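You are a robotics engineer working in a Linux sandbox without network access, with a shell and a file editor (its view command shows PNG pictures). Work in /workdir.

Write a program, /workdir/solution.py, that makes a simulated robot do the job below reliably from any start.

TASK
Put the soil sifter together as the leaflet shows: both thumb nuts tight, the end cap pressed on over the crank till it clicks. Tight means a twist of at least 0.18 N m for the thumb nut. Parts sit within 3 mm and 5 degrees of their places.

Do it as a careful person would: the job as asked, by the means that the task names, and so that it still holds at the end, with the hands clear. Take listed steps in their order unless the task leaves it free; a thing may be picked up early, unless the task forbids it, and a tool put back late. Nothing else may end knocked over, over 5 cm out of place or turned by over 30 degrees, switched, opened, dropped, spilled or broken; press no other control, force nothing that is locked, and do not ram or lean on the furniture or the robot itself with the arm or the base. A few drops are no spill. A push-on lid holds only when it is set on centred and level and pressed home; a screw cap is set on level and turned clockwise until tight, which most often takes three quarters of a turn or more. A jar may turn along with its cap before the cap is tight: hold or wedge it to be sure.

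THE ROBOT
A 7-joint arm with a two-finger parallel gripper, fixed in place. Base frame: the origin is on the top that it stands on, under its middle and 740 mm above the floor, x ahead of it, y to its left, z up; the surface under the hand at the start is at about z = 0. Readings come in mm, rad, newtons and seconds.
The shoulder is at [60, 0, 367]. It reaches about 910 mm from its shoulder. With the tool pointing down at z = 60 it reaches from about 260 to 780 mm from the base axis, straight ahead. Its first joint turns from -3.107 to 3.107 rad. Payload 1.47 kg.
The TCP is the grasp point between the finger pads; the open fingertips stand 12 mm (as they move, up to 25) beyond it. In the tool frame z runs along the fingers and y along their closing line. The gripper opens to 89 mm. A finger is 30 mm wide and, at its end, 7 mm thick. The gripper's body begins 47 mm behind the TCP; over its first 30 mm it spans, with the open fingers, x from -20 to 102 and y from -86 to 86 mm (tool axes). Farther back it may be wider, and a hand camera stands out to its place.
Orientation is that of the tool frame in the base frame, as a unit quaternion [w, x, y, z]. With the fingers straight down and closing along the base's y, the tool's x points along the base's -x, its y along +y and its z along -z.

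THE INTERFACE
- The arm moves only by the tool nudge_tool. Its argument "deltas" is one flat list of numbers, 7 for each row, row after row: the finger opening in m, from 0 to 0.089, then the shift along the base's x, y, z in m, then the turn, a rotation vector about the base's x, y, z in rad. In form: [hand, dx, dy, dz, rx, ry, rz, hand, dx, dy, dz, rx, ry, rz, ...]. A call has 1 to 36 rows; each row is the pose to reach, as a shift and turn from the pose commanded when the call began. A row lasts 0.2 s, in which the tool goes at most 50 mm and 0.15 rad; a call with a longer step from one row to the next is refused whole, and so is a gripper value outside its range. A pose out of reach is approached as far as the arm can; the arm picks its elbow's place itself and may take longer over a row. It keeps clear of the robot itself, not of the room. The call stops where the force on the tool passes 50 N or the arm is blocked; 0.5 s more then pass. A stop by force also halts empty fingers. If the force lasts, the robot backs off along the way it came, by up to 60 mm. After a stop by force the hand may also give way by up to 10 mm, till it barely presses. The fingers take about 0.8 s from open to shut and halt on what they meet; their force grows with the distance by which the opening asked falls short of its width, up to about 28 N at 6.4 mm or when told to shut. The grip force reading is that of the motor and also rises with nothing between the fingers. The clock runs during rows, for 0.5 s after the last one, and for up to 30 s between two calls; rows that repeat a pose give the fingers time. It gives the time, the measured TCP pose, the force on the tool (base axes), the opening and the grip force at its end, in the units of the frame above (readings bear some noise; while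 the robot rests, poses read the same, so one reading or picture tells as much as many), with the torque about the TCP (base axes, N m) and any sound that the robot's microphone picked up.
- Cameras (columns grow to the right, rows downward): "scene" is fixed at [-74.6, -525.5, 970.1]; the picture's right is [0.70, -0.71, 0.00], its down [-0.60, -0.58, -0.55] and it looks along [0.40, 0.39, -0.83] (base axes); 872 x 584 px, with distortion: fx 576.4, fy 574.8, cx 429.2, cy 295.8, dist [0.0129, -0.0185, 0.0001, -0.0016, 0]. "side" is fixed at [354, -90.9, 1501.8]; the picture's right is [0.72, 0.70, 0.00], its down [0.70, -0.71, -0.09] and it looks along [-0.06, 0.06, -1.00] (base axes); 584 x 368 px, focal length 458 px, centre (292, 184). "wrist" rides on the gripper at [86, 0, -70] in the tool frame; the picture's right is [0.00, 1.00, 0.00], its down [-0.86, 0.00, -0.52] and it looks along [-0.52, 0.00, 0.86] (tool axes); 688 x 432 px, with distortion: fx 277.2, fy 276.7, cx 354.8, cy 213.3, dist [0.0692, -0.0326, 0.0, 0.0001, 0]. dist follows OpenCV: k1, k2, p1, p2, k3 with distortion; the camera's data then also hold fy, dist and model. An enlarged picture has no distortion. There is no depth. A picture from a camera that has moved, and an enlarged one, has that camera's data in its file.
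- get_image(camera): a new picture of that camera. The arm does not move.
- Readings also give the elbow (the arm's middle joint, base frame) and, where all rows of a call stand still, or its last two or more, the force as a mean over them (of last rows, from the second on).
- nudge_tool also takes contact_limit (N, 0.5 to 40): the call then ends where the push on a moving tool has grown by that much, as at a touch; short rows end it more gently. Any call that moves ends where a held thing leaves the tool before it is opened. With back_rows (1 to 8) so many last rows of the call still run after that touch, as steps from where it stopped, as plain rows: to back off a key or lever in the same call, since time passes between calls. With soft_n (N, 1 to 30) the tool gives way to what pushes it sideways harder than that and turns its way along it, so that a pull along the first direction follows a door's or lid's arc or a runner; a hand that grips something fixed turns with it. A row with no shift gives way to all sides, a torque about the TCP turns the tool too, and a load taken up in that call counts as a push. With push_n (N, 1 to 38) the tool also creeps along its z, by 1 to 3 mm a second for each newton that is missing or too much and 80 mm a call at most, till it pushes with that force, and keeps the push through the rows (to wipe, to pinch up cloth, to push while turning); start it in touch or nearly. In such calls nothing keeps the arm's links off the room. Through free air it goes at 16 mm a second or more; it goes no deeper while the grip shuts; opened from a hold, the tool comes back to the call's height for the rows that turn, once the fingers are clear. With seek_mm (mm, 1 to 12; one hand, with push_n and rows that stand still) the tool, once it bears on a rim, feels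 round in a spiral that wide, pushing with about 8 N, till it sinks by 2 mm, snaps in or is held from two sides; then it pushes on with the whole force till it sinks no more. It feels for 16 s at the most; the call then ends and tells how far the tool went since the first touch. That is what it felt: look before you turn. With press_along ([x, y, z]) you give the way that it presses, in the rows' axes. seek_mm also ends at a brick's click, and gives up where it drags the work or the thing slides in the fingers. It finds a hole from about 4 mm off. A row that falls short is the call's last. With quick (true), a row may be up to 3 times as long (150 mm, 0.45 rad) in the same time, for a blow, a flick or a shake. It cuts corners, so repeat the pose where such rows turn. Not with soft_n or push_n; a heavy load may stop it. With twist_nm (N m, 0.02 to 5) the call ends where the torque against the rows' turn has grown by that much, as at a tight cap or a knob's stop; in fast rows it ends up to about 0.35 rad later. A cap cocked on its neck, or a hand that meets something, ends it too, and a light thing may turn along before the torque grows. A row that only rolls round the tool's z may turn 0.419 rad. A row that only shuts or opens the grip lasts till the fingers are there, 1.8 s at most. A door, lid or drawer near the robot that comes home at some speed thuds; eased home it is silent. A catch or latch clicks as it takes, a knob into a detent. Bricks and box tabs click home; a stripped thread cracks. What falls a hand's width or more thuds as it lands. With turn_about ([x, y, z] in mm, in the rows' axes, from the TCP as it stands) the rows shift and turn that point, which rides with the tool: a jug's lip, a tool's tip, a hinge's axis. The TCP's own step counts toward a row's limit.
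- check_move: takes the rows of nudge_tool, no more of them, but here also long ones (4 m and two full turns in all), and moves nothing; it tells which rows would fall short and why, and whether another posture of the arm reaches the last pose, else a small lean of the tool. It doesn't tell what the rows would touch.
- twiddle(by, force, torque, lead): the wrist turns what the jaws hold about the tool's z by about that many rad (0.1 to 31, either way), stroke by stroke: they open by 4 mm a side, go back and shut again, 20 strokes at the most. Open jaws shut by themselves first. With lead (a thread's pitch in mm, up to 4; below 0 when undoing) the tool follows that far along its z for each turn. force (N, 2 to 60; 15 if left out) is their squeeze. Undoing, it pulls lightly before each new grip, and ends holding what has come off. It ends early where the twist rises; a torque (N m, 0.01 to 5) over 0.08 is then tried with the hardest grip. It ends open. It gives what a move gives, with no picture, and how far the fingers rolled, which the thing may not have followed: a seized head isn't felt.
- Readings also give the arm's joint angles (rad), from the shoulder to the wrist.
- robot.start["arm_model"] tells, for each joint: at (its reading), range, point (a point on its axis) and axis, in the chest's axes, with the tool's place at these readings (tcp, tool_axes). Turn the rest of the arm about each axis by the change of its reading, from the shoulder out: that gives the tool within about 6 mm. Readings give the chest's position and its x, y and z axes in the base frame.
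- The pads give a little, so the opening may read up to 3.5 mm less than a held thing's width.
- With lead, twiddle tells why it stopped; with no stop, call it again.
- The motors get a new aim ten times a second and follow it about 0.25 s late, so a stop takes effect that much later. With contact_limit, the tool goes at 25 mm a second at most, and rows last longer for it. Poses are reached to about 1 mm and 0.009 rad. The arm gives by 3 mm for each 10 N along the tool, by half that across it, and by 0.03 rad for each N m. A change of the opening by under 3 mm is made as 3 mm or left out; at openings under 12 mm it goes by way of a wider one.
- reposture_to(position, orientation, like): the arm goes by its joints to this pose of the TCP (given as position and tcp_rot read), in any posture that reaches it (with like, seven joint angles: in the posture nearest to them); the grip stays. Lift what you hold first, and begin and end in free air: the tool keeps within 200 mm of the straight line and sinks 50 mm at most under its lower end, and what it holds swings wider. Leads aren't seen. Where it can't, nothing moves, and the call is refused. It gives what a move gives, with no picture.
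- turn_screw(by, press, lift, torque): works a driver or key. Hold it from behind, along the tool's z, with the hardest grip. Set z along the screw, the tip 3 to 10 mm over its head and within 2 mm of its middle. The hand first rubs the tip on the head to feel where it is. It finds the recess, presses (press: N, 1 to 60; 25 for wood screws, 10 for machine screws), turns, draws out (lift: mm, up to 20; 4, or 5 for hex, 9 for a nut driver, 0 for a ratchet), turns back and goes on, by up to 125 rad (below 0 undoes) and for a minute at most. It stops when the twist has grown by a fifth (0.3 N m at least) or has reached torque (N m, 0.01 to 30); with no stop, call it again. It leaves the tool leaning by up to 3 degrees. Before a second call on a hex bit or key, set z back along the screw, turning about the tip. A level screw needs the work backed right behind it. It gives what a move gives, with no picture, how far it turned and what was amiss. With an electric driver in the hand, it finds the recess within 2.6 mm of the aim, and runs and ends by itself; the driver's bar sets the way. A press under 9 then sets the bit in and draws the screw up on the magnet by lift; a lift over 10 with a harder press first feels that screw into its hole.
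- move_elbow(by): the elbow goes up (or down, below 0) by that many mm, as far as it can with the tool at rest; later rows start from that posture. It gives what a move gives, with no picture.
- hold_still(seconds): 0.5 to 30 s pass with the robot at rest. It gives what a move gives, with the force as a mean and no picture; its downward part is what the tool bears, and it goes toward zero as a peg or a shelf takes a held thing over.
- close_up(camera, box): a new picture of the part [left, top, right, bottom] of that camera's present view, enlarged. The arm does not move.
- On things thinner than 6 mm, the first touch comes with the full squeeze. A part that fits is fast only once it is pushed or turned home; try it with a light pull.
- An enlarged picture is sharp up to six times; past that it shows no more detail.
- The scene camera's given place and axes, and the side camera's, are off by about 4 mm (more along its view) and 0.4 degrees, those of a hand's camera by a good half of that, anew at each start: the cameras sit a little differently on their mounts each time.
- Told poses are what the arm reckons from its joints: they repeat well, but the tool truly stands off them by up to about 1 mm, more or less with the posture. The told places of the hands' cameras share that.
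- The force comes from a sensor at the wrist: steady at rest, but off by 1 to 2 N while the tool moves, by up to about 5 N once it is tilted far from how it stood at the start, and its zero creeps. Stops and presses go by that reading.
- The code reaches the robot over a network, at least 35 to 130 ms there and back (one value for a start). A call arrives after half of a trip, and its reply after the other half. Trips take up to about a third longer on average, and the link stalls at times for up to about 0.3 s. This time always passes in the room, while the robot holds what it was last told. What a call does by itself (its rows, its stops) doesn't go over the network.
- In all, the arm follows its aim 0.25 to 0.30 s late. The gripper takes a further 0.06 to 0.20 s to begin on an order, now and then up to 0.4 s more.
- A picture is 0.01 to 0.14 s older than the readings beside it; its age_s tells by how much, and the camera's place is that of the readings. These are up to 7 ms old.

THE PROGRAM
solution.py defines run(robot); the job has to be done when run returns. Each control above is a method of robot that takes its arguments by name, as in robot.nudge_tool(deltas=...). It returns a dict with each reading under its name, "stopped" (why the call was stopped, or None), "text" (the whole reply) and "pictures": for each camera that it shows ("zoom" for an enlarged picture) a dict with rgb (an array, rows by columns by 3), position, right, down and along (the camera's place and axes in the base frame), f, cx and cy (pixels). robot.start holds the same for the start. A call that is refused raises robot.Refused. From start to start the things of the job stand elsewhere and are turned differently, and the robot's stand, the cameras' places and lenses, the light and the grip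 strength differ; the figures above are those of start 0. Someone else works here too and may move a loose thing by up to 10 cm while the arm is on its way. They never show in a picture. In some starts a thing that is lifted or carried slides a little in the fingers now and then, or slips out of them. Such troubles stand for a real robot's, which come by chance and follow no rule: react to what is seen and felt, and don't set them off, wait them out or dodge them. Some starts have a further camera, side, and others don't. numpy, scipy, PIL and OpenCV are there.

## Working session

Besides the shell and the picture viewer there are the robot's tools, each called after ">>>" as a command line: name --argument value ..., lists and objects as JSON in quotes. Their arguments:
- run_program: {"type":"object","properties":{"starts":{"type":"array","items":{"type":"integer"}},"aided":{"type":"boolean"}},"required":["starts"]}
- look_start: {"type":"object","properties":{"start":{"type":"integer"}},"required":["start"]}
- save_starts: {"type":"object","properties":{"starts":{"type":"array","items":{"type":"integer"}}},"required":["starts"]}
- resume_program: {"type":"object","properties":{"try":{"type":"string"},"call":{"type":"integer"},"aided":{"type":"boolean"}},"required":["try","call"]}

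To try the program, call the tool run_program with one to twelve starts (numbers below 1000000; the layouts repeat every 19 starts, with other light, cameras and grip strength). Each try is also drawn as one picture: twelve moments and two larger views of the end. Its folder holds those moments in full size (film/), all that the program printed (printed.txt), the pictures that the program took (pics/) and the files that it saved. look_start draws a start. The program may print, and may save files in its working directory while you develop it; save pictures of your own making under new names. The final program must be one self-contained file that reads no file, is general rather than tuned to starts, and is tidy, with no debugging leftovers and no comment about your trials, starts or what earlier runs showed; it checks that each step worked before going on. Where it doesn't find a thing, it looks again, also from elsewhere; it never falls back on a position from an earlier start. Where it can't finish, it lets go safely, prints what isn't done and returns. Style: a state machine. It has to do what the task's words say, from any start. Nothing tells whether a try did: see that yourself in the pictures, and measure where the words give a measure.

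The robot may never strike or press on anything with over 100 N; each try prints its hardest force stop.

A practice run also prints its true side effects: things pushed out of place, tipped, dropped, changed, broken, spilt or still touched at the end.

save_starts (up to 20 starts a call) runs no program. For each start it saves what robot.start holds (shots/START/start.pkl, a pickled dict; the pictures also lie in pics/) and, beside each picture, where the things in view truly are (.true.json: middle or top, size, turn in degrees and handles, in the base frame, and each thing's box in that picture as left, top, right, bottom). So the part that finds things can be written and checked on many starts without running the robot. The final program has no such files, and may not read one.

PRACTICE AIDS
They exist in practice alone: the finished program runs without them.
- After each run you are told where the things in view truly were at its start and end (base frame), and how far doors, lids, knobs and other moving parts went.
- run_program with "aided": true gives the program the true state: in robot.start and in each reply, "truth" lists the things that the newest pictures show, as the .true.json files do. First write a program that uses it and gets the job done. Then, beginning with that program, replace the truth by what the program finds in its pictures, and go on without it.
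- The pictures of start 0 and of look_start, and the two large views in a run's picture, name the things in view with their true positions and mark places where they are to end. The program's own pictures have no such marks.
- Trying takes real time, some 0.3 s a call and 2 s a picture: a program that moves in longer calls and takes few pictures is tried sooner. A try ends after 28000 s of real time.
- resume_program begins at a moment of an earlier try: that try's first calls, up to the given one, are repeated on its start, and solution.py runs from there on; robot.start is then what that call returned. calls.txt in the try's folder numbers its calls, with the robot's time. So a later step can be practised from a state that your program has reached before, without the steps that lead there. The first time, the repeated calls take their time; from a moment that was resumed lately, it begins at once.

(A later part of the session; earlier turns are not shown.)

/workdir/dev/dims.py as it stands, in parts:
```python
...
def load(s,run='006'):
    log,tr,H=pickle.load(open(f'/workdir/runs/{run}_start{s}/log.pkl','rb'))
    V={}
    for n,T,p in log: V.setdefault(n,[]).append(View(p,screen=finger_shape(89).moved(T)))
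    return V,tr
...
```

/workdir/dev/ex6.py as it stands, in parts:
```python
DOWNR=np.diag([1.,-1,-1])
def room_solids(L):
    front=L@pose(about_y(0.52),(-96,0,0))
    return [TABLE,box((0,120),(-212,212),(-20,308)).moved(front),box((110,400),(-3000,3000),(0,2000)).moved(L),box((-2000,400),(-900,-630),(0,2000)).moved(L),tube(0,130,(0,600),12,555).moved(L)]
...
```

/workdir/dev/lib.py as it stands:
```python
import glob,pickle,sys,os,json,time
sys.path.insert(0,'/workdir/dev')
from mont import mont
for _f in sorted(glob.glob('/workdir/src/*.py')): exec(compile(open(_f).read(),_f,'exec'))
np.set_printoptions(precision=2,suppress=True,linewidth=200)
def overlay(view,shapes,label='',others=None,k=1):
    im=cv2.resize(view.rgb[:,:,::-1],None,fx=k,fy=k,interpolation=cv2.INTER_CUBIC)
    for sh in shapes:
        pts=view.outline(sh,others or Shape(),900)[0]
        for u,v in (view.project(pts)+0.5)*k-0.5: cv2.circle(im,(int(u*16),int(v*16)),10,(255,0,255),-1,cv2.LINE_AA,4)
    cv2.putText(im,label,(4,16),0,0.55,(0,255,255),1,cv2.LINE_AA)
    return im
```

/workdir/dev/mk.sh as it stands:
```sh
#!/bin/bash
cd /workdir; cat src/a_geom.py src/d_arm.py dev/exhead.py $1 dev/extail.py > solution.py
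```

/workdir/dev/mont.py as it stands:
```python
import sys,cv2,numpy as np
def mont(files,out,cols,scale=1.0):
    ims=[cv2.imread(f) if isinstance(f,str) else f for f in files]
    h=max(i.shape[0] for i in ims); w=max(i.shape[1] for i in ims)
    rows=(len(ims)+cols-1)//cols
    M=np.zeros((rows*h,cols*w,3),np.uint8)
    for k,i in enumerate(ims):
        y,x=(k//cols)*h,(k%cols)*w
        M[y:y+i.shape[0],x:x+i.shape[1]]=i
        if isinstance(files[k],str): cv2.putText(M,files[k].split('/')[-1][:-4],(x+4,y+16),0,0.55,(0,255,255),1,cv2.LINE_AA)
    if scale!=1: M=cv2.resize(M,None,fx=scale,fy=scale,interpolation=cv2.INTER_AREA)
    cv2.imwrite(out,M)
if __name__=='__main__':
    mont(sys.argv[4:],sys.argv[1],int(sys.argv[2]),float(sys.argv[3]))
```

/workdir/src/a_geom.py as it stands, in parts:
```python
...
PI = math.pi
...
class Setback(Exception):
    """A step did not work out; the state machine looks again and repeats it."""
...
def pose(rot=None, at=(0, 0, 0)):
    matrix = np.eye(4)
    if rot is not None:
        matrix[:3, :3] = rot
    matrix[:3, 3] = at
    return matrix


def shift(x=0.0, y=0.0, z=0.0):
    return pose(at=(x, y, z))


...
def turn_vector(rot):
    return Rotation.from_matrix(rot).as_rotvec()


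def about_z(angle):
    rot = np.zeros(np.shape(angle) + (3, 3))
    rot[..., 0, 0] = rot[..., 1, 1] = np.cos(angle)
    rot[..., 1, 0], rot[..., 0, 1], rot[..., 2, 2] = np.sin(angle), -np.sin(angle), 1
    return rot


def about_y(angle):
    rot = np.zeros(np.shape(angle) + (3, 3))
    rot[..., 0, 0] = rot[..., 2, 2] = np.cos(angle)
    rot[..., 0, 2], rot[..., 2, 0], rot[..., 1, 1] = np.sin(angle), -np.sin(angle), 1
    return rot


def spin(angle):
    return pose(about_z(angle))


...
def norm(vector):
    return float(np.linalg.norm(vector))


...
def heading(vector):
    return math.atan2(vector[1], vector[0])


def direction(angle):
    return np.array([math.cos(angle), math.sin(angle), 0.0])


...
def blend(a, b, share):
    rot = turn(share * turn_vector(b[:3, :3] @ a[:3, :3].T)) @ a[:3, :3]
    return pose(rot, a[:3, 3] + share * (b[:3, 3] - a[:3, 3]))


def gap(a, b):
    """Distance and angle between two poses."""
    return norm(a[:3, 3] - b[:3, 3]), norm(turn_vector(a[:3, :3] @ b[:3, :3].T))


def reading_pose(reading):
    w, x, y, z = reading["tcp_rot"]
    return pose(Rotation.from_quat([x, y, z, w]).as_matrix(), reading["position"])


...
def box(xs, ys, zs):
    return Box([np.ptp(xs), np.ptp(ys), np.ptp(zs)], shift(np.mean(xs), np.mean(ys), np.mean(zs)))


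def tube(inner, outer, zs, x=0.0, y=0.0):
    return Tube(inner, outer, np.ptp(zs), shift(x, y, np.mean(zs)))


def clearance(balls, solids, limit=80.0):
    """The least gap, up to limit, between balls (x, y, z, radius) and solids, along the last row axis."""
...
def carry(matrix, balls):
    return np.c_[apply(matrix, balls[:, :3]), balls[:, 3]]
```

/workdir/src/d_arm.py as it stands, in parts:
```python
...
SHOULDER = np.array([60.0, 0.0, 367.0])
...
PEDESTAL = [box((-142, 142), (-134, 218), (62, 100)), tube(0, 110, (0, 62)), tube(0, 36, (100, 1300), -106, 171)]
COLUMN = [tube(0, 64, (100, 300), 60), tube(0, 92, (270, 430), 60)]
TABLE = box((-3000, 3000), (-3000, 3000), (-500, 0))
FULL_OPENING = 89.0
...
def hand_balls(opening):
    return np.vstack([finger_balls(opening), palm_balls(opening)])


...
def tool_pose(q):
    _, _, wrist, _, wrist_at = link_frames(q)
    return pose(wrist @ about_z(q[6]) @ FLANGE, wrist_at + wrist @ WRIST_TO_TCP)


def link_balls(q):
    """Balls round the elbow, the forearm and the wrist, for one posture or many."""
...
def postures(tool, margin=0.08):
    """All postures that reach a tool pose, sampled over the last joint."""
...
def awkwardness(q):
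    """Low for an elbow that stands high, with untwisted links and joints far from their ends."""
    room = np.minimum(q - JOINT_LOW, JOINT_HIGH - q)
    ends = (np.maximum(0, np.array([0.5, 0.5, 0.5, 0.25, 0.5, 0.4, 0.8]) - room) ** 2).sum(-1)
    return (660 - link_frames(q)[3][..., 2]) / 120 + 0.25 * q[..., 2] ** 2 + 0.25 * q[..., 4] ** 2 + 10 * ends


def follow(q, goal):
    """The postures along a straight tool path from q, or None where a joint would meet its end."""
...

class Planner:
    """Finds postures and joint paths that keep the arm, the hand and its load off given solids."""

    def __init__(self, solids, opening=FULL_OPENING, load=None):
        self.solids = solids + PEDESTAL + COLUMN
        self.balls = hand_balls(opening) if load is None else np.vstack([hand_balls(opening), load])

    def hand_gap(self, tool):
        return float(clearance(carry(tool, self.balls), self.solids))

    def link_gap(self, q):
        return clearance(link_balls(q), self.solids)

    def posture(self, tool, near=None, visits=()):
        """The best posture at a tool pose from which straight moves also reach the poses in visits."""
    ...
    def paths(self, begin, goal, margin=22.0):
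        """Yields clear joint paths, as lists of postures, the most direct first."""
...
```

>>> resume_program --try "010_start9" --call 136 --aided true

```text
start 9: the program ran to its end; ended at 588 s after 125 calls; force stops 0; side effects: none; picture: runs/011_start9/film.png
truly, at the start (base frame, mm): sifter stand middle [341.0, 81.0, 68.0], turned 158.0 degrees; sifter drum middle [238.0, 342.0, 35.0], turned -90.0 degrees; blue mesh middle [392.0, 476.0, 19.0], turned -90.0 degrees; red paddle middle [435.0, -192.0, 52.0], turned 166.0 degrees; green bridge middle [176.0, -210.0, 26.0], turned -89.0 degrees; crank middle [403.0, -309.0, 33.0], turned 116.0 degrees; thumb nut middle [291.0, -131.0, 17.0], turned 159.0 degrees; thumb nut middle [315.0, -288.0, 17.0], turned 49.0 degrees; yellow end cap middle [298.0, -221.0, 17.0], turned -142.0 degrees; sifter leaflet middle [590.0, 80.0, 133.0], turned -90.0 degrees; right sifter parts board middle [296.0, -207.0, 19.0], turned -89.0 degrees
truly, at the end (base frame, mm): sifter stand middle [341.0, 81.0, 68.0], turned 158.0 degrees; sifter drum middle [341.0, 81.0, 84.0], turned -82.0 degrees; blue mesh middle [342.0, 81.0, 81.0], turned 158.0 degrees; red paddle middle [341.0, 80.0, 122.0], turned 157.0 degrees; green bridge middle [341.0, 81.0, 123.0], turned -22.0 degrees; crank middle [329.0, 52.0, 159.0], turned -113.0 degrees; thumb nut middle [254.0, 116.0, 136.0], turned -160.0 degrees; thumb nut middle [428.0, 45.0, 136.0], turned 73.0 degrees; yellow end cap middle [340.0, 79.0, 164.0], turned -82.0 degrees; sifter leaflet middle [590.0, 80.0, 133.0], turned -90.0 degrees; right sifter parts board middle [296.0, -207.0, 19.0], turned -89.0 degrees; left sifter parts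 board middle [310.0, 404.0, 5.0], turned -90.0 degrees
 -0.01] open 19.5 28.1 stop None {}
  pic cap [([342.0, 81.0, 164.0], -82.0, 0)]
press t 581.6 pos [342.2  81.3 182.7] F [-3.15 -1.41 12.09] T [0.07, 0.09, -0.01] open 19.5 27.7 stop None {}
  pic cap [([342.0, 81.0, 164.0], -82.0, 0)]
press t 582.9 pos [342.1  81.5 182.6] F [-4.05 -2.61 14.67] T [0.02, 0.07, -0.01] open 19.5 27.7 stop None {}
  pic cap [([342.0, 82.0, 164.0], -82.0, 0)]
press t 584.2 pos [341.9  81.  181.5] F [-5.32 -1.74 15.85] T [0.06, 0.18, 0.01] open 19.5 27.8 stop None {'heard': 'snap'}
  pic cap [([342.0, 81.0, 163.0], -82.0, 0)]
opened t 586.1 pos [341.5  80.9 181.5] F [-0.11 -0.24  0.  ] T [0.05, 0.0, -0.01] open 44.4 0.0 stop None {}
  pic yellow end cap placed [([340.0, 79.0, 164.0], -82.0, 3)]
[{'name': 'sifter stand', 'centre': [341.0, 81.0, 68.0], 'size': [220.0, 160.0, 136.0], 'yaw': 158.0, 'tilt': 0, 'foot_top_z': [0.0, 136.0]}, {'name': 'sifter drum', 'centre': [341.0, 81.0, 84.0], 'size': [158.0, 158.0, 52.0], 'yaw': -82.0, 'tilt': 0, 'foot_top_z': [58.0, 110.0], 'handles': [[341.0, 81.0, 92.0]]}, {'name': 'blue mesh', 'centre': [342.0, 81.0, 81.0], 'size': [142.0, 142.0, 20.0], 'yaw': 158.0, 'tilt': 0, 'foot_top_z': [71.0, 91.0], 'handles': [[342.0, 81.0, 84.0]]}, {'name': 'red paddle', 'centre': [341.0, 80.0, 122.0], 'size': [124.0, 56.0, 86.0], 'yaw': 157.0, 'tilt': 3, 'foot_top_z': [77.0, 166.0]}, {'name': 'green bridge', 'centre': [341.0, 81.0, 123.0], 'size': [220.0, 28.0, 10.0], 'yaw': -22.0, 'tilt': 0, 'foot_top_z': [118.0, 128.0]}, {'name': 'crank', 'centre': [329.0, 52.0, 159.0], 'size': [78.0, 22.0, 48.0], 'yaw': -113.0, 'tilt': 5, 'foot_top_z': [131.0, 187.0]}, {'name': 'thumb nut', 'centre': [254.0, 116.0, 136.0], 'size': [29.0, 29.0, 16.0], 'yaw': -160.0, 'tilt': 0, 'foot_top_z':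 [128.0, 144.0]}, {'name': 'thumb nut', 'centre': [428.0, 45.0, 136.0], 'size': [29.0, 29.0, 16.0], 'yaw': 73.0, 'tilt': 0, 'foot_top_z': [128.0, 144.0]}, {'name': 'yellow end cap', 'centre': [340.0, 79.0, 164.0], 'size': [20.0, 20.0, 16.0], 'yaw': -82.0, 'tilt': 3, 'foot_top_z': [155.0, 172.0]}, {'name': 'sifter leaflet', 'centre': [590.0, 80.0, 133.0], 'size': [420.0, 193.0, 265.0], 'yaw': -90.0, 'tilt': 0, 'foot_top_z': [0.0, 265.0]}, {'name': 'right sifter parts board', 'centre': [296.0, -207.0, 19.0], 'size': [300.0, 320.0, 38.0], 'yaw': -89.0, 'tilt': 0, 'foot_top_z': [0.0, 38.0]}, {'name': 'left sifter parts board', 'centre': [310.0, 404.0, 5.0], 'size': [300.0, 320.0, 9.0], 'yaw': -90.0, 'tilt': 0, 'foot_top_z': [0.0, 9.0]}]
```

```bash
cd /workdir && cut -c1-300 runs/011_start9/printed.txt | sed 's/; the commanded pose.*//' | grep -v -e '^chest' -e '^joint' -e '^elbow' -e lifted -e ' far ' -e ' above '
```

```text
taken ['stopped', 'text', 'taken', 'truth', 'pictures']
twiddle t 429.2 pos [427.6  45.3 153.5] F [-0.09 -0.22 -0.17] T [0.04, 0.01, -0.02] open 42.9 0.0 stop the twist at the wrist rose to the torque asked for {'fingers rolled': 4.049, 'strokes': 4}
  pic nut [([254.0, 116.0, 138.0], 27.0, 0), ([428.0, 45.0, 136.0], 80.0, 0)]
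grip t 431.0 pos [427.6  45.3 153.5] F [-0.13 -0.27 -0.04] T [-0.23, -0.12, -0.06] open 27.9 28.2 stop None {}
twist t 432.2 pos [427.6  45.3 153.5] F [ 0.09 -0.72 -0.02] T [0.0, -0.04, 0.27] open 27.9 28.2 stop None {}
twist t 433.4 pos [427.7  45.3 153.5] F [ 0.15 -0.29  0.26] T [-0.04, 0.05, 0.21] open 27.9 27.7 stop None {}
twist t 434.6 pos [427.7  45.4 153.5] F [ 0.09 -0.34  0.16] T [0.31, 0.09, 0.32] open 27.9 28.6 stop None {}
twist t 435.8 pos [427.7  45.3 153.5] F [ 0.16 -0.48  0.07] T [0.04, -0.02, 0.39] open 27.9 27.7 stop None {}
twist t 437.0 pos [427.8  45.4 153.4] F [ 0.27 -0.74  0.05] T [-0.18, -0.02, 0.22] open 28.5 27.6 stop None {}
twist t 438.3 pos [427.8  45.4 153.4] F [ 0.2  -0.93  0.15] T [0.39, 0.13, 0.34] open 28.5 28.4 stop None {}
twist t 439.5 pos [427.8  45.4 153.4] F [ 0.14 -0.81  0.29] T [0.39, 0.1, 0.36] open 28.5 27.5 stop None {}
twist t 440.7 pos [427.8  45.4 153.4] F [ 0.15 -1.37  0.51] T [-0.04, 0.09, 0.36] open 28.5 27.2 stop None {}
twist t 441.9 pos [427.8  45.3 153.3] F [ 0.07 -0.86  0.35] T [0.28, 0.09, 0.39] open 28.5 27.7 stop None {}
twist t 443.1 pos [427.7  45.3 153.3] F [ 0.01 -1.22  0.21] T [0.05, 0.0, 0.37] open 28.5 27.7 stop None {}
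twist t 444.3 pos [427.5  45.3 153.4] F [-0.16 -1.39  0.57] T [0.17, 0.13, 0.24] open 28.5 27.9 stop None {}
twist t 445.6 pos [427.6  45.3 153.4] F [ 0.   -0.99  0.27] T [0.03, 0.04, 0.25] open 28.8 28.1 stop None {}
twist t 446.8 pos [427.5  45.2 153.3] F [-0.1  -0.68  0.38] T [0.11, 0.05, 0.3] open 28.8 27.7 stop None {}
twist t 448.0 pos [427.4  45.3 153.4] F [-0.21 -1.1   0.33] T [0.06, 0.0, 0.26] open 28.8 28.2 stop None {}
  pic nut [([254.0, 116.0, 138.0], 27.0, 0), ([428.0, 45.0, 136.0], 74.0, 0)]
open t 449.5 pos [427.4  45.3 153.3] F [-0.2  -0.51  0.13] T [0.07, -0.02, -0.02] open 44.4 0.1 stop None {}
twiddle t 461.9 pos [427.8  45.3 153.4] F [-0.03 -0.24  0.23] T [0.06, -0.01, -0.02] open 43.2 0.0 stop the twist at the wrist rose to the torque asked for {'fingers rolled': 0.349, 'strokes': 2}
  pic nut [([254.0, 116.0, 138.0], 27.0, 0), ([428.0, 45.0, 136.0], 73.0, 0)]
opened t 463.1 pos [427.8  45.3 153.4] F [-0.08 -0.25  0.31] T [0.04, 0.0, -0.02] open 50.1 0.1 stop None {}
  pic thumb nut placed [([254.0, 116.0, 138.0], 27.0, 0), ([428.0, 45.0, 136.0], 73.0, 0)]
stroke t 481.0 pos [253.4 116.4 154. ] F [-0.7  0.5  0. ] T [-0.05, 0.0, -0.02] open 28.5 28.0 stop None {}
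  pic nut [([254.0, 116.0, 137.0], -133.0, 0), ([428.0, 45.0, 136.0], 73.0, 0)]
stroke t 489.5 pos [253.4 116.3 153.6] F [-0.7 -0.2  0.8] T [0.08, -0.1, -0.03] open 28.8 28.1 stop None {}
  pic nut [([254.0, 116.0, 137.0], 67.0, 0), ([428.0, 45.0, 136.0], 73.0, 0)]
stroke t 497.6 pos [253.6 116.6 153.2] F [-1.1  0.5  0.3] T [-0.22, -0.15, 0.01] open 27.9 28.0 stop None {}
  pic nut [([254.0, 116.0, 136.0], -94.0, 0), ([428.0, 45.0, 136.0], 73.0, 0)]
stroke t 504.5 pos [253.7 116.8 153.2] F [-2.9 -2.2  5. ] T [0.24, -0.08, -0.22] open 27.9 27.4 stop stopped in row 7: the torque grew by the amount asked
  pic nut [([254.0, 116.0, 136.0], -148.0, 0), ([428.0, 45.0, 136.0], 73.0, 0)]
grip t 505.6 pos [253.7 116.7 153.2] F [-0.55  0.68  1.56] T [-0.13, 0.09, 0.13] open 27.9 27.9 stop None {}
twist t 506.8 pos [253.7 116.7 153.2] F [-0.27 -0.36  1.69] T [-0.18, 0.17, 0.17] open 27.9 27.7 stop None {}
twist t 508.1 pos [253.7 116.7 153.2] F [-0.17 -0.56  0.96] T [-0.19, 0.12, 0.05] open 27.9 28.5 stop None {}
twist t 509.3 pos [253.7 116.7 153.2] F [ 0.11 -0.92  0.6 ] T [0.17, 0.05, 0.23] open 27.9 28.1 stop None {}
twist t 510.5 pos [253.7 116.7 153.2] F [-0.06 -0.87  1.03] T [0.14, 0.05, 0.17] open 27.9 27.9 stop None {}
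twist t 511.7 pos [253.7 116.7 153.2] F [-0.02 -1.07  0.7 ] T [0.06, 0.01, 0.28] open 27.9 27.6 stop None {}
twist t 512.9 pos [253.7 116.6 153.2] F [ 0.18 -1.03  1.12] T [0.11, -0.01, 0.1] open 27.9 27.6 stop None {}
twist t 514.1 pos [253.7 116.6 153.2] F [ 0.28 -0.85  1.39] T [0.22, -0.18, 0.17] open 27.9 27.7 stop None {}
twist t 515.3 pos [253.7 116.6 153.2] F [-0.17 -0.77  1.14] T [0.05, 0.22, 0.13] open 27.9 27.6 stop None {}
twist t 516.6 pos [253.6 116.6 153.2] F [ 0.02 -0.68  1.24] T [0.04, -0.04, 0.29] open 27.9 28.1 stop None {}
twist t 517.8 pos [253.6 116.6 153.2] F [-0.04 -1.1   1.12] T [0.2, -0.2, 0.12] open 27.9 27.9 stop None {}
twist t 519.0 pos [253.6 116.6 153.2] F [ 0.01 -1.01  0.75] T [0.01, -0.16, 0.26] open 27.9 28.6 stop None {}
twist t 520.2 pos [253.6 116.6 153.2] F [ 0.1  -0.85  1.31] T [0.13, -0.21, 0.26] open 27.9 27.9 stop None {}
twist t 521.4 pos [253.6 116.6 153.2] F [ 0.09 -0.67  0.81] T [0.06, -0.3, 0.25] open 27.9 28.3 stop None {}
twist t 522.6 pos [253.6 116.6 153.2] F [ 0.21 -0.82  0.66] T [0.16, -0.14, 0.32] open 28.5 27.9 stop None {}
  pic nut [([254.0, 116.0, 136.0], -160.0, 0), ([428.0, 45.0, 136.0], 73.0, 0)]
open t 525.0 pos [253.5 116.6 153.1] F [ 0.   -0.34 -0.36] T [0.07, -0.01, -0.02] open 45.3 0.0 stop None {}
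opened t 526.6 pos [253.5 116.6 153.1] F [ 0.05 -0.29 -0.45] T [0.07, 0.02, -0.02] open 50.1 0.1 stop None {}
  pic thumb nut placed [([254.0, 116.0, 136.0], -160.0, 0), ([428.0, 45.0, 136.0], 73.0, 0)]
at grasp t 538.7 pos [ 415.1 -334.7   35.9] F [-0.2 -0.9 -0.1] T [0.13, -0.02, -0.03] open 44.1 0.1 stop None {}
closed t 540.1 pos [ 414.6 -334.4   35.7] F [-0.31 -0.57 -0.04] T [0.1, -0.03, -0.02] open 21.9 28.4 stop None {}
  pic crank held [([402.0, -309.0, 233.0], 115.0, 0)]
  pic crank hover [([330.0, 55.0, 271.0], -112.0, 1)]
near t 549.3 pos [340.8  81.  197.9] F [ 0.07 -0.31 -0.81] T [0.1, -0.03, -0.02] open 21.9 28.0 stop None {}
  pic near []
touch t 552.3 pos [341.7  80.9 163.2] F [-0.2 -0.4  0.3] T [0.06, 0.0, -0.02] open 21.9 27.7 stop stopped in row 12: the force on the tool changed by as much as was asked
opened t 553.7 pos [341.7  80.9 163.2] F [-0.19 -0.4   0.11] T [0.07, -0.02, -0.02] open 45.3 0.1 stop None {}
  pic crank placed [([330.0, 51.0, 159.0], -112.0, 6)]
at grasp t 560.1 pos [ 298.4 -221.2   35.6] F [-0.3 -0.2 -0.1] T [0.04, -0.04, -0.01] open 42.3 0.0 stop None {}
closed t 561.5 pos [ 297.9 -220.7   35.3] F [-0.29 -0.19 -0.06] T [0.05, -0.03, -0.02] open 19.5 27.5 stop None {}
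  pic yellow end cap held [([298.0, -221.0, 218.0], -142.0, 0)]
  pic yellow end cap hover [([340.0, 79.0, 272.0], -82.0, 0)]
near t 570.7 pos [339.9  78.3 200.3] F [ 0.04 -0.14 -0.47] T [0.03, -0.04, -0.01] open 19.5 27.8 stop None {}
  pic near []
touch t 572.6 pos [340.3  78.3 183.6] F [-0.2 -0.2  1. ] T [0.1, -0.02, -0.02] open 19.5 27.5 stop stopped in row 6: the force on the tool changed by as much as was asked
centre t 573.8 pos [341.1  80.7 183.2] F [-0.06 -0.37 -0.21] T [0.08, 0.0, -0.01] open 19.5 27.7 stop None {}
  pic cap [([342.0, 81.0, 165.0], -82.0, 0)]
touch t 575.1 pos [341.6  81.1 182.9] F [-0.4 -0.5  0.7] T [0.11, -0.02, -0.01] open 19.5 27.5 stop stopped in row 3: the force on the tool changed by as much as was asked
press t 576.3 pos [341.1  81.2 182.9] F [-0.08 -0.33  2.37] T [0.07, -0.03, -0.01] open 19.5 27.3 stop None {}
  pic cap [([342.0, 81.0, 164.0], -82.0, 0)]
press t 577.6 pos [341.8  81.4 182.8] F [-1.16 -0.72  5.17] T [0.09, -0.01, -0.01] open 19.5 27.9 stop None {}
  pic cap [([342.0, 81.0, 164.0], -82.0, 0)]
press t 578.9 pos [341.9  81.2 182.8] F [-1.43 -0.11  7.15] T [0.1, 0.03, -0.01] open 19.5 27.8 stop None {}
  pic cap [([342.0, 81.0, 164.0], -82.0, 0)]
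press t 580.2 pos [342.1  81.1 182.8] F [-2.26 -0.25  9.47] T [0.1, 0.06, -0.01] open 19.5 28.1 stop None {}
  pic cap [([342.0, 81.0, 164.0], -82.0, 0)]
press t 581.6 pos [342.2  81.3 182.7] F [-3.15 -1.41 12.09] T [0.07, 0.09, -0.01] open 19.5 27.7 stop None {}
  pic cap [([342.0, 81.0, 164.0], -82.0, 0)]
press t 582.9 pos [342.1  81.5 182.6] F [-4.05 -2.61 14.67] T [0.02, 0.07, -0.01] open 19.5 27.7 stop None {}
  pic cap [([342.0, 82.0, 164.0], -82.0, 0)]
press t 584.2 pos [341.9  81.  181.5] F [-5.32 -1.74 15.85] T [0.06, 0.18, 0.01] open 19.5 27.8 stop None {'heard': 'snap'}
  pic cap [([342.0, 81.0, 163.0], -82.0, 0)]
opened t 586.1 pos [341.5  80.9 181.5] F [-0.11 -0.24  0.  ] T [0.05, 0.0, -0.01] open 44.4 0.0 stop None {}
  pic yellow end cap placed [([340.0, 79.0, 164.0], -82.0, 3)]
[{'name': 'sifter stand', 'centre': [341.0, 81.0, 68.0], 'size': [220.0, 160.0, 136.0], 'yaw': 158.0, 'tilt': 0, 'foot_top_z': [0.0, 136.0]}, {'name': 'sifter drum', 'centre': [341.0, 81.0, 84.0], 'size': [158.0, 158.0, 52.0], 'yaw': -82.0, 'tilt': 0, 'foot_top_z': [58.0, 110.0], 'handles': [[341.0,
```

```bash
cd /workdir
cd dev && cat > t4.py <<'E'
from lib import *
exec(open('ex6.py').read())
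log=pickle.load(open('../runs/008_start17/log.pkl','rb'))
T0=log[-1][1]; print(T0)
S=pose(about_z(math.radians(32)),(309,-111,0)); L=pose(about_z(0),(590,-111,0))
pl=Planner(room_solids(L)+[tube(0,135,(0,140),309,-111),box((-2000,2000),(-2000,2000),(0,60))]); pl2=Planner(room_solids(L))
q0=pl2.posture(shift(z=-70)@T0,None,[shift(z=-200)@T0]); q0=follow(q0,T0)[-1]; print(q0,pl.link_gap(q0),pl.hand_gap(T0))
for yaw in np.arange(-3,3.1,0.5):
    T=pose(about_z(yaw)@DOWNR,(309,-111,103))
    q=pl2.posture(shift(z=110)@T,q0,[T])
    if q is None: print(yaw,None); continue
    p=next(pl.paths(q0,q),None)
    print(yaw,q,pl.link_gap(q),pl.hand_gap(shift(z=110)@T),p and [tool_pose(x)[:3,3] for x in p])
E
python3 t4.py
```

```text
[[  0.86   0.5    0.   247.5 ]
 [  0.5   -0.86  -0.   123.2 ]
 [  0.     0.    -1.   250.5 ]
 [  0.     0.     0.     1.  ]]
[-0.8  -0.58  1.03  2.55 -2.55 -1.    2.41] -11.915966725187644 69.91375435197085
-3.0 [-1.2  -0.73  0.84  2.84  0.66  0.95  2.08] 20.333081384492516 61.59107237741006 [array([ 309., -111.,  213.])]
-2.5 [-0.25 -0.53 -0.19  2.88 -0.13  0.79  2.18] 39.29283281542493 61.59107237741006 [array([ 309., -111.,  213.])]
-2.0 [-0.27 -0.53 -0.16  2.88 -0.12  0.79  1.67] 39.2616676313213 61.59107237741006 [array([ 309., -111.,  213.])]
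-1.5 [-0.29 -0.53 -0.14  2.88 -0.1   0.79  1.15] 39.235151438330504 61.59107237741006 [array([ 309., -111.,  213.])]
-1.0 [-0.32 -0.52 -0.12  2.88 -0.08  0.79  0.64] 39.21316971806928 61.59107237741006 [array([ 309., -111.,  213.])]
-0.5 [-0.25 -0.53 -0.19  2.88 -0.13  0.79  0.18] 39.2883765108772 61.59107237741006 [array([ 309., -111.,  213.])]
0.0 [-0.27 -0.53 -0.16  2.88 -0.11  0.79 -0.33] 39.25784241663352 61.59107237741006 [array([ 309., -111.,  213.])]
0.5 [-0.3  -0.52 -0.14  2.88 -0.1   0.79 -0.85] 39.2319409019471 61.59107237741006 [array([ 309., -111.,  213.])]
1.0 [-0.32 -0.52 -0.11  2.88 -0.08  0.79 -1.36] 38.92967100323247 61.59107237741006 [array([ 309., -111.,  213.])]
1.5 [-0.25 -0.53 -0.18  2.88 -0.13  0.79 -1.82] 39.284005923816736 61.59107237741006 [array([ 309., -111.,  213.])]
2.0 [-0.19 -0.53 -0.25  2.87 -0.18  0.8  -2.28] 39.39650178168141 61.59107237741006 [array([ 309., -111.,  213.])]
2.5 [ 0.19 -0.63 -0.67  2.86 -0.5   0.87 -2.54] 33.93213017672133 61.59107237741006 [array([285.64, 148.27, 370.5 ]), array([ 410.92, -156.44,  379.42]), array([ 309., -111.,  453.]), array([ 309., -111.,  213.])]
3.0 [-1.23 -0.75  0.88  2.83  0.69  0.97  2.34] 20.069083002696644 61.59107237741006 [array([ 309., -111.,  213.])]
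```

```bash
cd /workdir && cp src/d_arm.py dev/d_arm_old.py && sed -i 's#src/d_arm.py#dev/d_arm_old.py#' dev/mk.sh && python3 - <<'E'
s=open('src/d_arm.py').read()
a=s.index("class Planner:")
s=s[:a]+'''def course(begin, goal, rise, bulge, laps):
    """Tool poses that lead up from begin, round the robot's column and down to goal."""
    def polar(tool):
        outward = tool[:3, 3] - SHOULDER
        return heading(outward), norm(outward[:2]), pose(about_z(-heading(outward)) @ tool[:3, :3])

    (from_angle, from_radius, from_rot), (to_angle, to_radius, to_rot) = polar(begin), polar(goal)
    heights = [begin[2, 3], goal[2, 3]] if rise is None else [max(begin[2, 3], goal[2, 3]) + rise] * 2
    swell = bulge * (330 - (from_radius + to_radius) / 2)
    twist = norm(turn_vector(to_rot[:3, :3] @ from_rot[:3, :3].T) + 2 * PI * laps * Z)
    length = abs(to_angle - from_angle) * 400 + abs(to_radius - from_radius) + 2 * abs(swell) + np.ptp(heights)
    over = []
    for share in np.linspace(0, 1, 5 + int(max(length / 45, twist / 0.25))):
        angle = from_angle + share * (to_angle - from_angle)
        radius = from_radius + share * (to_radius - from_radius) + swell * math.sin(PI * share)
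        at = SHOULDER * (1, 1, 0) + radius * direction(angle) + np.interp(share, (0, 1), heights) * Z
        over.append(pose(about_z(angle + 2 * PI * laps * share) @ blend(from_rot, to_rot, share)[:3, :3], at))

    def straight(a, b):
        return [blend(a, b, share) for share in np.linspace(0, 1, 2 + int(gap(a, b)[0] / 35))[1:]]

    return straight(begin, over[0]) + over[1:] + straight(over[-1], goal)


class Planner:
    """Finds postures and joint paths that keep the arm, the hand and its load off given solids."""

    def __init__(self, solids, opening=FULL_OPENING, load=None):
        self.solids, self.loaded = solids + PEDESTAL + COLUMN, load is not None
        self.balls = np.vstack([hand_balls(opening), load]) if self.loaded else hand_balls(opening)

    def hand_gap(self, tool):
        return float(clearance(carry(tool, self.balls), self.solids))

    def link_gap(self, q):
        return clearance(link_balls(q), self.solids)

    def choices(self, tool):
        """The clear postures at a tool pose, and what each costs."""
        found = postures(tool)
        if not len(found):
            return found, np.zeros(0)
        room = self.link_gap(found)
        cost = awkwardness(found) + np.maximum(0, 40 - room) / 25
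        good = (room > 6) & (cost < 12)
        return found[good], cost[good]

    def best(self, found, cost, visits):
        """The cheapest of some postures from which straight moves lead through the poses in visits."""
        tried = []
        for index in np.argsort(cost):
            if len(tried) > 5 or not np.isfinite(cost[index]):
                break
            if all(np.abs(found[index] - other).max() > 0.3 for other in tried):
                if self.reaches(found[index], visits):
                    return index
                tried.append(found[index])
        return None

    def reaches(self, q, visits):
        for tool in visits:
            trail = follow(q, tool)
            if trail is None or self.link_gap(trail).min() < 2:
                return False
            q = trail[-1]
        return True

    def effort(self, tool, visits=()):
        """How awkward the best posture at a tool pose is; infinite where there is none."""
        found, cost = self.choices(tool)
        index = self.best(found, cost, visits)
        return math.inf if index is None else float(cost[index])

    def clear(self, tools, ends):
        """Whether the hand keeps its distance; near a tight end of the way it may be as tight."""
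        for tool in sorted(tools, key=lambda tool: tool[2, 3]):
            need = min([20.0] + [room - 1.5 + 0.1 * gap(tool, end)[0] for end, room in ends])
            if self.hand_gap(tool) < need:
                return False
        return True

    def thread(self, q, tools, visits):
        """The cheapest chain of postures through tool poses, and its cost."""
        layers, links, total = [q[None]], [], np.zeros(1)
        for tool in tools:
            found, cost = self.choices(tool)
            steps = np.abs(found[:, None] - layers[-1])
            ahead = total + np.where(steps.max(-1) < 0.7, np.sqrt((steps ** 2).sum(-1)), np.inf)
            live = np.isfinite(ahead).any(1)
            if not live.any():
                return None, math.inf
            links.append(ahead[live].argmin(1))
            layers.append(found[live])
            total = ahead[live].min(1) + 0.04 * cost[live]
        total = total + cost[live]
        index = self.best(layers[-1], total, visits)
        if index is None:
            return None, math.inf
        chain, price = [layers[-1][index]], total[index]
        for layer, link in zip(layers[-2::-1], links[::-1]):
            index = link[index]
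            chain.append(layer[index])
        return chain[::-1], price

    def direct(self, a, b, ends):
        """Whether one move of the joints from a to b is clear and keeps near the straight line."""
        line = np.linspace(a, b, 3 + int(np.abs(b - a).max() / 0.07))
        tools = [tool_pose(q) for q in line]
        at = np.array([tool[:3, 3] for tool in tools])
        lean = np.array([math.acos(np.clip(-tool[2, 2], -1, 1)) for tool in tools])
        if (np.linalg.norm(at - np.linspace(at[0], at[-1], len(at)), axis=1).max() > 130
                or at[:, 2].min() < at[[0, -1], 2].min() - 30
                or lean.max() > lean[[0, -1]].max() + (0.2 if self.loaded else 0.6)):
            return False
        room = self.link_gap(line)
        return room.min() >= min(10.0, room[[0, -1]].min() - 2) and self.clear(tools[1:-1], ends)

    def shortened(self, chain, ends):
        way, index = [], 0
        while index < len(chain) - 1:
            ahead = len(chain) - 1
            while ahead > index + 1 and not self.direct(chain[index], chain[ahead], ends):
                ahead -= 1 + (ahead - index) // 6
            way.append(chain[ahead])
            index = ahead
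        return way

    def ways(self, q, goal, visits):
        """Yields clear ways to a tool pose, as lists of postures, the lowest first."""
        begin = tool_pose(q)
        ends = [(tool, self.hand_gap(tool)) for tool in (begin, goal)]
        for rise, bulge in itertools.product((None, 0, 40, 90, 160, 250), (0, 1, 1.6)):
            chain, price = None, math.inf
            for laps in (0, -1, 1):
                tools = course(begin, goal, rise, bulge, laps)
                if price > 4 + 0.15 * len(tools) and self.clear(tools[:-1], ends):
                    chain, price = min((chain, price), self.thread(q, tools, visits), key=lambda found: found[1])
            if chain is not None:
                yield self.shortened(chain, ends)


class Arm:
    """The robot's controls, in poses rather than rows."""

    def __init__(self, robot):
        self.robot = robot
        self.grip = min(FULL_OPENING, robot.start["opening"])
        self.note(robot.start)

    def note(self, reading):
        self.tool, self.q = reading_pose(reading), np.array(reading["joint angles"])
        self.opening, self.torque = reading["opening"], np.array(reading["wrist_torque"])
        self.force = np.array(reading.get("mean force", reading["ft_force"]))
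        self.stopped, self.heard = reading["stopped"] or "", str(reading.get("heard", ""))
        self.fell_short = "out of reach" in reading["text"]

    def rows(self, steps, **options):
        """Runs rows given as (shift, turn) from the commanded pose."""
        deltas = [float(v) for move, roll in steps for v in (self.grip / 1000, *np.asarray(move) / 1000, *roll)]
        self.note(self.robot.nudge_tool(deltas=deltas, **options))

    def nudge(self, move=(0, 0, 0), roll=(0, 0, 0), pace=20.0, rest=0, **options):
        """Shifts and turns the tool from its commanded pose, by pace mm a row at the most."""
        move, roll = np.asarray(move, float), np.asarray(roll, float)
        count = max(1, math.ceil(norm(move) / pace), math.ceil(norm(roll) / 0.12))
        while True:
            now = min(count, 36 - rest)
            shares = [min(i, now) / count for i in range(1, now + rest + 1)]
            self.rows([(move * s, roll * s) for s in shares], **options)
            if now == count or self.stopped or self.fell_short:
                return
            move, roll, count = move * (1 - now / count), roll * (1 - now / count), count - now

    def go(self, goal, **options):
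        """A straight move to a pose."""
        self.nudge(goal[:3, 3] - self.tool[:3, 3], turn_vector(goal[:3, :3] @ self.tool[:3, :3].T), **options)

    def set_grip(self, opening):
        self.grip = float(np.clip(opening, 0, FULL_OPENING))
        self.nudge()

    def reposture(self, q):
        tool = tool_pose(q)
        x, y, z, w = Rotation.from_matrix(tool[:3, :3]).as_quat().tolist()
        self.note(self.robot.reposture_to(position=tool[:3, 3].tolist(), orientation=[w, x, y, z], like=q.tolist()))

    def travel(self, planner, goal, visits=()):
        """Goes through free air to a tool pose from which the poses in visits can be reached."""
        for attempt in range(4):
            way = next(itertools.islice(planner.ways(self.q, goal, visits), attempt, None), None)
            if way is None:
                break
            try:
                for q in way:
                    self.reposture(q)
                    if self.stopped:
                        raise Setback("the arm was stopped on its way: " + self.stopped)
                return
            except self.robot.Refused:
                continue
        raise Setback("found no clear way for the arm")
'''
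open('src/d_arm.py','w').write(s)
E
cd dev && cat > t4.py <<'E'
from lib import *
exec(open('ex6.py').read())
L=pose(about_z(0),(590,-111,0))
pl=Planner(room_solids(L)+[tube(0,135,(0,140),309,-111),box((-2000,2000),(-2000,2000),(0,20))])
q0=np.array([-0.8,-0.58,1.03,2.55,-2.55,-1.,2.41])
rng=np.random.default_rng(1); q=q0
for i in range(30):
    az=rng.uniform(-1.2,1.2); r=rng.uniform(180,650); T=pose(about_z(rng.uniform(-3,3))@about_y(rng.choice([0,0,-.7]))@DOWNR,SHOULDER*(1,1,0)+r*direction(az)+Z*rng.uniform(100,220))
    V=[T@shift(z=40)]
    if pl.hand_gap(T)<10 or pl.effort(T,V)>9: continue
    t=time.time(); w=next(pl.ways(q,T,V),None)
    print(round(r),round(az,2),round(pl.effort(T,V),1),round(time.time()-t,2),w and (len(w),w[-1],[round(tool_pose(x)[2,3]) for x in w]))
    if w: q=w[-1]
E
python3 t4.py
```

```text
534 -1.13 1.7 0.42 (4, array([-1.23,  0.99, -0.44,  1.27, -2.04, -1.34,  0.9 ]), [214, 206, 204, 195])
632 1.15 2.7 0.77 None
428 -1.1 0.2 0.04 (2, array([-0.26,  1.1 , -1.39,  1.87, -1.99, -1.28,  1.36]), [187, 177])
459 0.85 0.3 3.21 None
420 0.02 0.1 0.09 (1, array([ 0.9 ,  1.03, -1.41,  1.89, -2.05, -1.28,  0.74]), [198])
550 0.44 1.5 2.69 None
218 -0.74 2.8 0.18 (3, array([-0.36,  0.59, -0.62,  2.11, -2.81, -1.29, -0.23]), [198, 199, 205])
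309 -0.07 3.3 0.08 (3, array([ 0.64,  1.07, -0.98,  1.7 , -2.64, -1.48, -0.74]), [205, 203, 177])
379 0.95 0.5 1.3 None
569 1.01 1.8 1.4 None
257 0.78 1.5 1.14 None
264 0.46 1.3 0.26 (3, array([ 1.12,  0.26, -0.78,  2.47, -2.77, -0.52, -2.49]), [217, 217, 131])
487 0.54 1.1 0.16 (3, array([ 1.75,  1.07, -1.31,  1.88, -2.49, -0.6 , -2.39]), [158, 163, 176])
341 0.74 1.7 1.32 None
294 1.19 0.4 0.5 (3, array([ 1.97,  0.41, -0.96,  2.38, -2.53, -0.6 , -1.15]), [216, 216, 131])
352 0.54 0.1 0.11 (1, array([ 0.91,  0.42, -0.46,  2.12, -2.84, -0.66, -2.59]), [144])
```

```bash
cd /workdir/dev && cat > t5.py <<'E'
from lib import *
exec(open('ex6.py').read())
pl=Planner([TABLE])
for z in (35,50,100,160,220):
  for r in (170,190,210,230,250,280):
    T=pose(about_z(1.0)@DOWNR,SHOULDER*(1,1,0)+r*direction(1.0)+Z*z)
    best={}
    for yaw in (0,1,-1,2,-2,3.1):
        f,c=pl.choices(T@spin(yaw))
        for q,k in zip(f,c):
            key='reg' if abs(q[4])<1.2 else 'mid' if abs(q[4])<2 else 'flip'
            if key not in best or k<best[key][0]: best[key]=(k,q)
    print(z,r,' | '.join(f'{k} {v[0]:.1f} {v[1][1:6]}' for k,v in sorted(best.items(),reverse=True)))
E
python3 t5.py
```

```text
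35 170 reg 3.7 [ 1.18  1.13  2.98  1.19 -1.12] | mid 2.5 [ 0.43  0.74  2.95 -2.    0.31] | flip 2.3 [ 0.35  0.42  2.91 -2.11  0.16]
35 190 reg 2.6 [ 0.62  0.99  2.99  1.2  -0.55] | mid 2.2 [ 0.35 -0.35  2.86  1.99  0.13] | flip 2.2 [ 0.35 -0.31  2.86  2.    0.11]
35 210 reg 1.8 [ 0.43 -0.75  2.96 -1.12 -0.32] | mid 2.0 [ 0.47 -0.82  2.94 -1.22 -0.36] | flip 2.2 [ 0.35  0.06  2.78  2.01 -0.02]
35 230 reg 1.3 [ 0.34 -0.44  2.94 -0.91 -0.18] | mid 1.6 [ 0.38  0.55  2.89  1.22 -0.21] | flip 2.4 [ 0.4   0.3   2.7   2.   -0.13]
35 250 reg 1.1 [ 0.31  0.17  2.94  0.45 -0.12] | mid 1.5 [ 0.35 -0.22  2.83 -1.21 -0.08] | flip 2.6 [ 0.46 -0.47  2.62 -2.01 -0.23]
35 280 reg 1.1 [ 0.33 -0.    2.87 -0.   -0.05] | mid 1.6 [ 0.37  0.21  2.74 -1.2   0.08] | flip 3.0 [ 0.57  0.63  2.51  2.01 -0.36]
50 170 reg 5.1 [ 1.6   1.19  2.96  1.19 -1.53] | mid 1.9 [ 0.23  0.33  2.95 -1.97  0.08] | flip 1.9 [ 0.23 -0.23  2.94  2.    0.06]
50 190 mid 1.5 [ 0.24  0.24  2.92 -1.81  0.06] | flip 1.8 [ 0.26 -0.21  2.86 -2.01 -0.06]
50 210 reg 1.6 [ 0.25  0.56  2.98  1.2  -0.14] | mid 1.3 [ 0.27 -0.57  2.94 -1.37 -0.14] | flip 2.0 [ 0.32 -0.46  2.79 -2.   -0.16]
50 230 reg 0.9 [ 0.23 -0.19  2.94 -1.11 -0.05] | mid 1.0 [ 0.23 -0.13  2.92 -1.2  -0.03] | flip 2.3 [ 0.39  0.61  2.71  2.01 -0.24]
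50 250 reg 0.8 [ 0.23  0.08  2.94  0.67 -0.03] | mid 1.2 [ 0.26  0.25  2.86 -1.2   0.07] | flip 2.6 [ 0.47  0.7   2.63  2.01 -0.32]
50 280 reg 0.7 [ 0.25  0.    2.88 -0.    0.01] | mid 1.5 [ 0.36  0.59  2.77 -1.21  0.21] | flip 3.0 [ 0.56  0.75  2.51  2.05 -0.42]
100 170 mid 2.6 [ 0.46  1.63  2.95  1.99 -0.51] | flip 2.6 [-0.38  1.53  2.93 -2.09 -0.44]
100 190 mid 2.6 [ 0.49  1.52  2.88  1.99 -0.54] | flip 2.1 [ 0.26  1.28  2.79  2.39 -0.37]
100 210 mid 2.7 [ 0.52  1.43  2.8   1.99 -0.57] | flip 2.3 [ 0.29 -1.13  2.72 -2.4  -0.39]
100 230 reg 2.3 [-0.47 -1.45  2.99 -1.17  0.51] | mid 2.3 [-0.51 -1.47  2.98 -1.21  0.54] | flip 2.5 [ 0.32 -1.01  2.64 -2.42 -0.42]
100 250 reg 1.6 [-0.42 -1.53  2.93 -1.1   0.47] | mid 2.1 [ 0.54  1.57  2.91 -1.22  0.58] | flip 2.6 [ 0.37 -0.94  2.57 -2.42 -0.45]
100 280 reg 0.4 [-0.02 -0.02  2.92 -0.    0.24] | mid 2.4 [ 0.61  1.46  2.81 -1.23  0.65] | flip 2.9 [ 0.43  0.85  2.45  2.43 -0.5 ]
160 170 mid 4.4 [-1.2  -1.28  2.96  1.92 -1.26] | flip 2.7 [-0.52 -1.08  2.86  2.39 -0.7 ]
160 190 mid 4.5 [ 1.17  1.82  2.89  1.91 -1.24] | flip 2.1 [-0.37 -1.17  2.76  2.54 -0.62]
160 210 mid 4.4 [ 1.14  1.77  2.82  1.9  -1.23] | flip 2.2 [-0.32 -1.34  2.68  2.58 -0.61]
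160 230 mid 3.5 [-1.18 -1.27  2.97 -1.21  1.23] | flip 2.5 [-0.29  1.54  2.6  -2.62 -0.61]
160 250 reg 1.8 [-0.54  0.79  2.98  0.63  0.67] | mid 3.5 [-1.15 -1.32  2.9  -1.22  1.23] | flip 2.6 [ 0.32 -1.44  2.54 -2.59 -0.64]
160 280 reg 0.6 [-0.3  -0.    2.91 -0.    0.53] | mid 3.6 [-1.14 -1.38  2.8  -1.24  1.23] | flip 2.8 [ 0.34  1.19  2.42  2.6  -0.66]
220 170 flip 2.5 [-0.62 -0.83  2.77  2.57 -0.91]
220 190 reg 5.0 [-1.73 -1.02  2.98 -1.05  1.81] | flip 2.2 [-0.49 -0.86  2.69  2.65 -0.85]
220 210 reg 3.3 [-1.28 -0.92  2.97 -0.88  1.39] | flip 2.2 [-0.44 -0.98  2.62  2.65 -0.84]
220 230 reg 1.8 [-0.77 -0.15  2.99 -0.13  0.92] | mid 5.5 [ 1.36  1.94  2.7   2.   -1.53] | flip 2.3 [-0.41 -1.12  2.55  2.64 -0.84]
220 250 reg 0.9 [-0.65  0.    2.93  0.    0.86] | mid 4.3 [-1.71 -1.14  2.8  -1.21  1.84] | flip 2.5 [-0.4  -1.28  2.49  2.63 -0.85]
220 280 reg 0.1 [-0.51 -0.    2.84 -0.    0.8 ] | mid 3.8 [-1.59 -1.18  2.72 -1.22  1.75] | flip 2.9 [ 0.37  1.62  2.37  2.64 -0.85]
```

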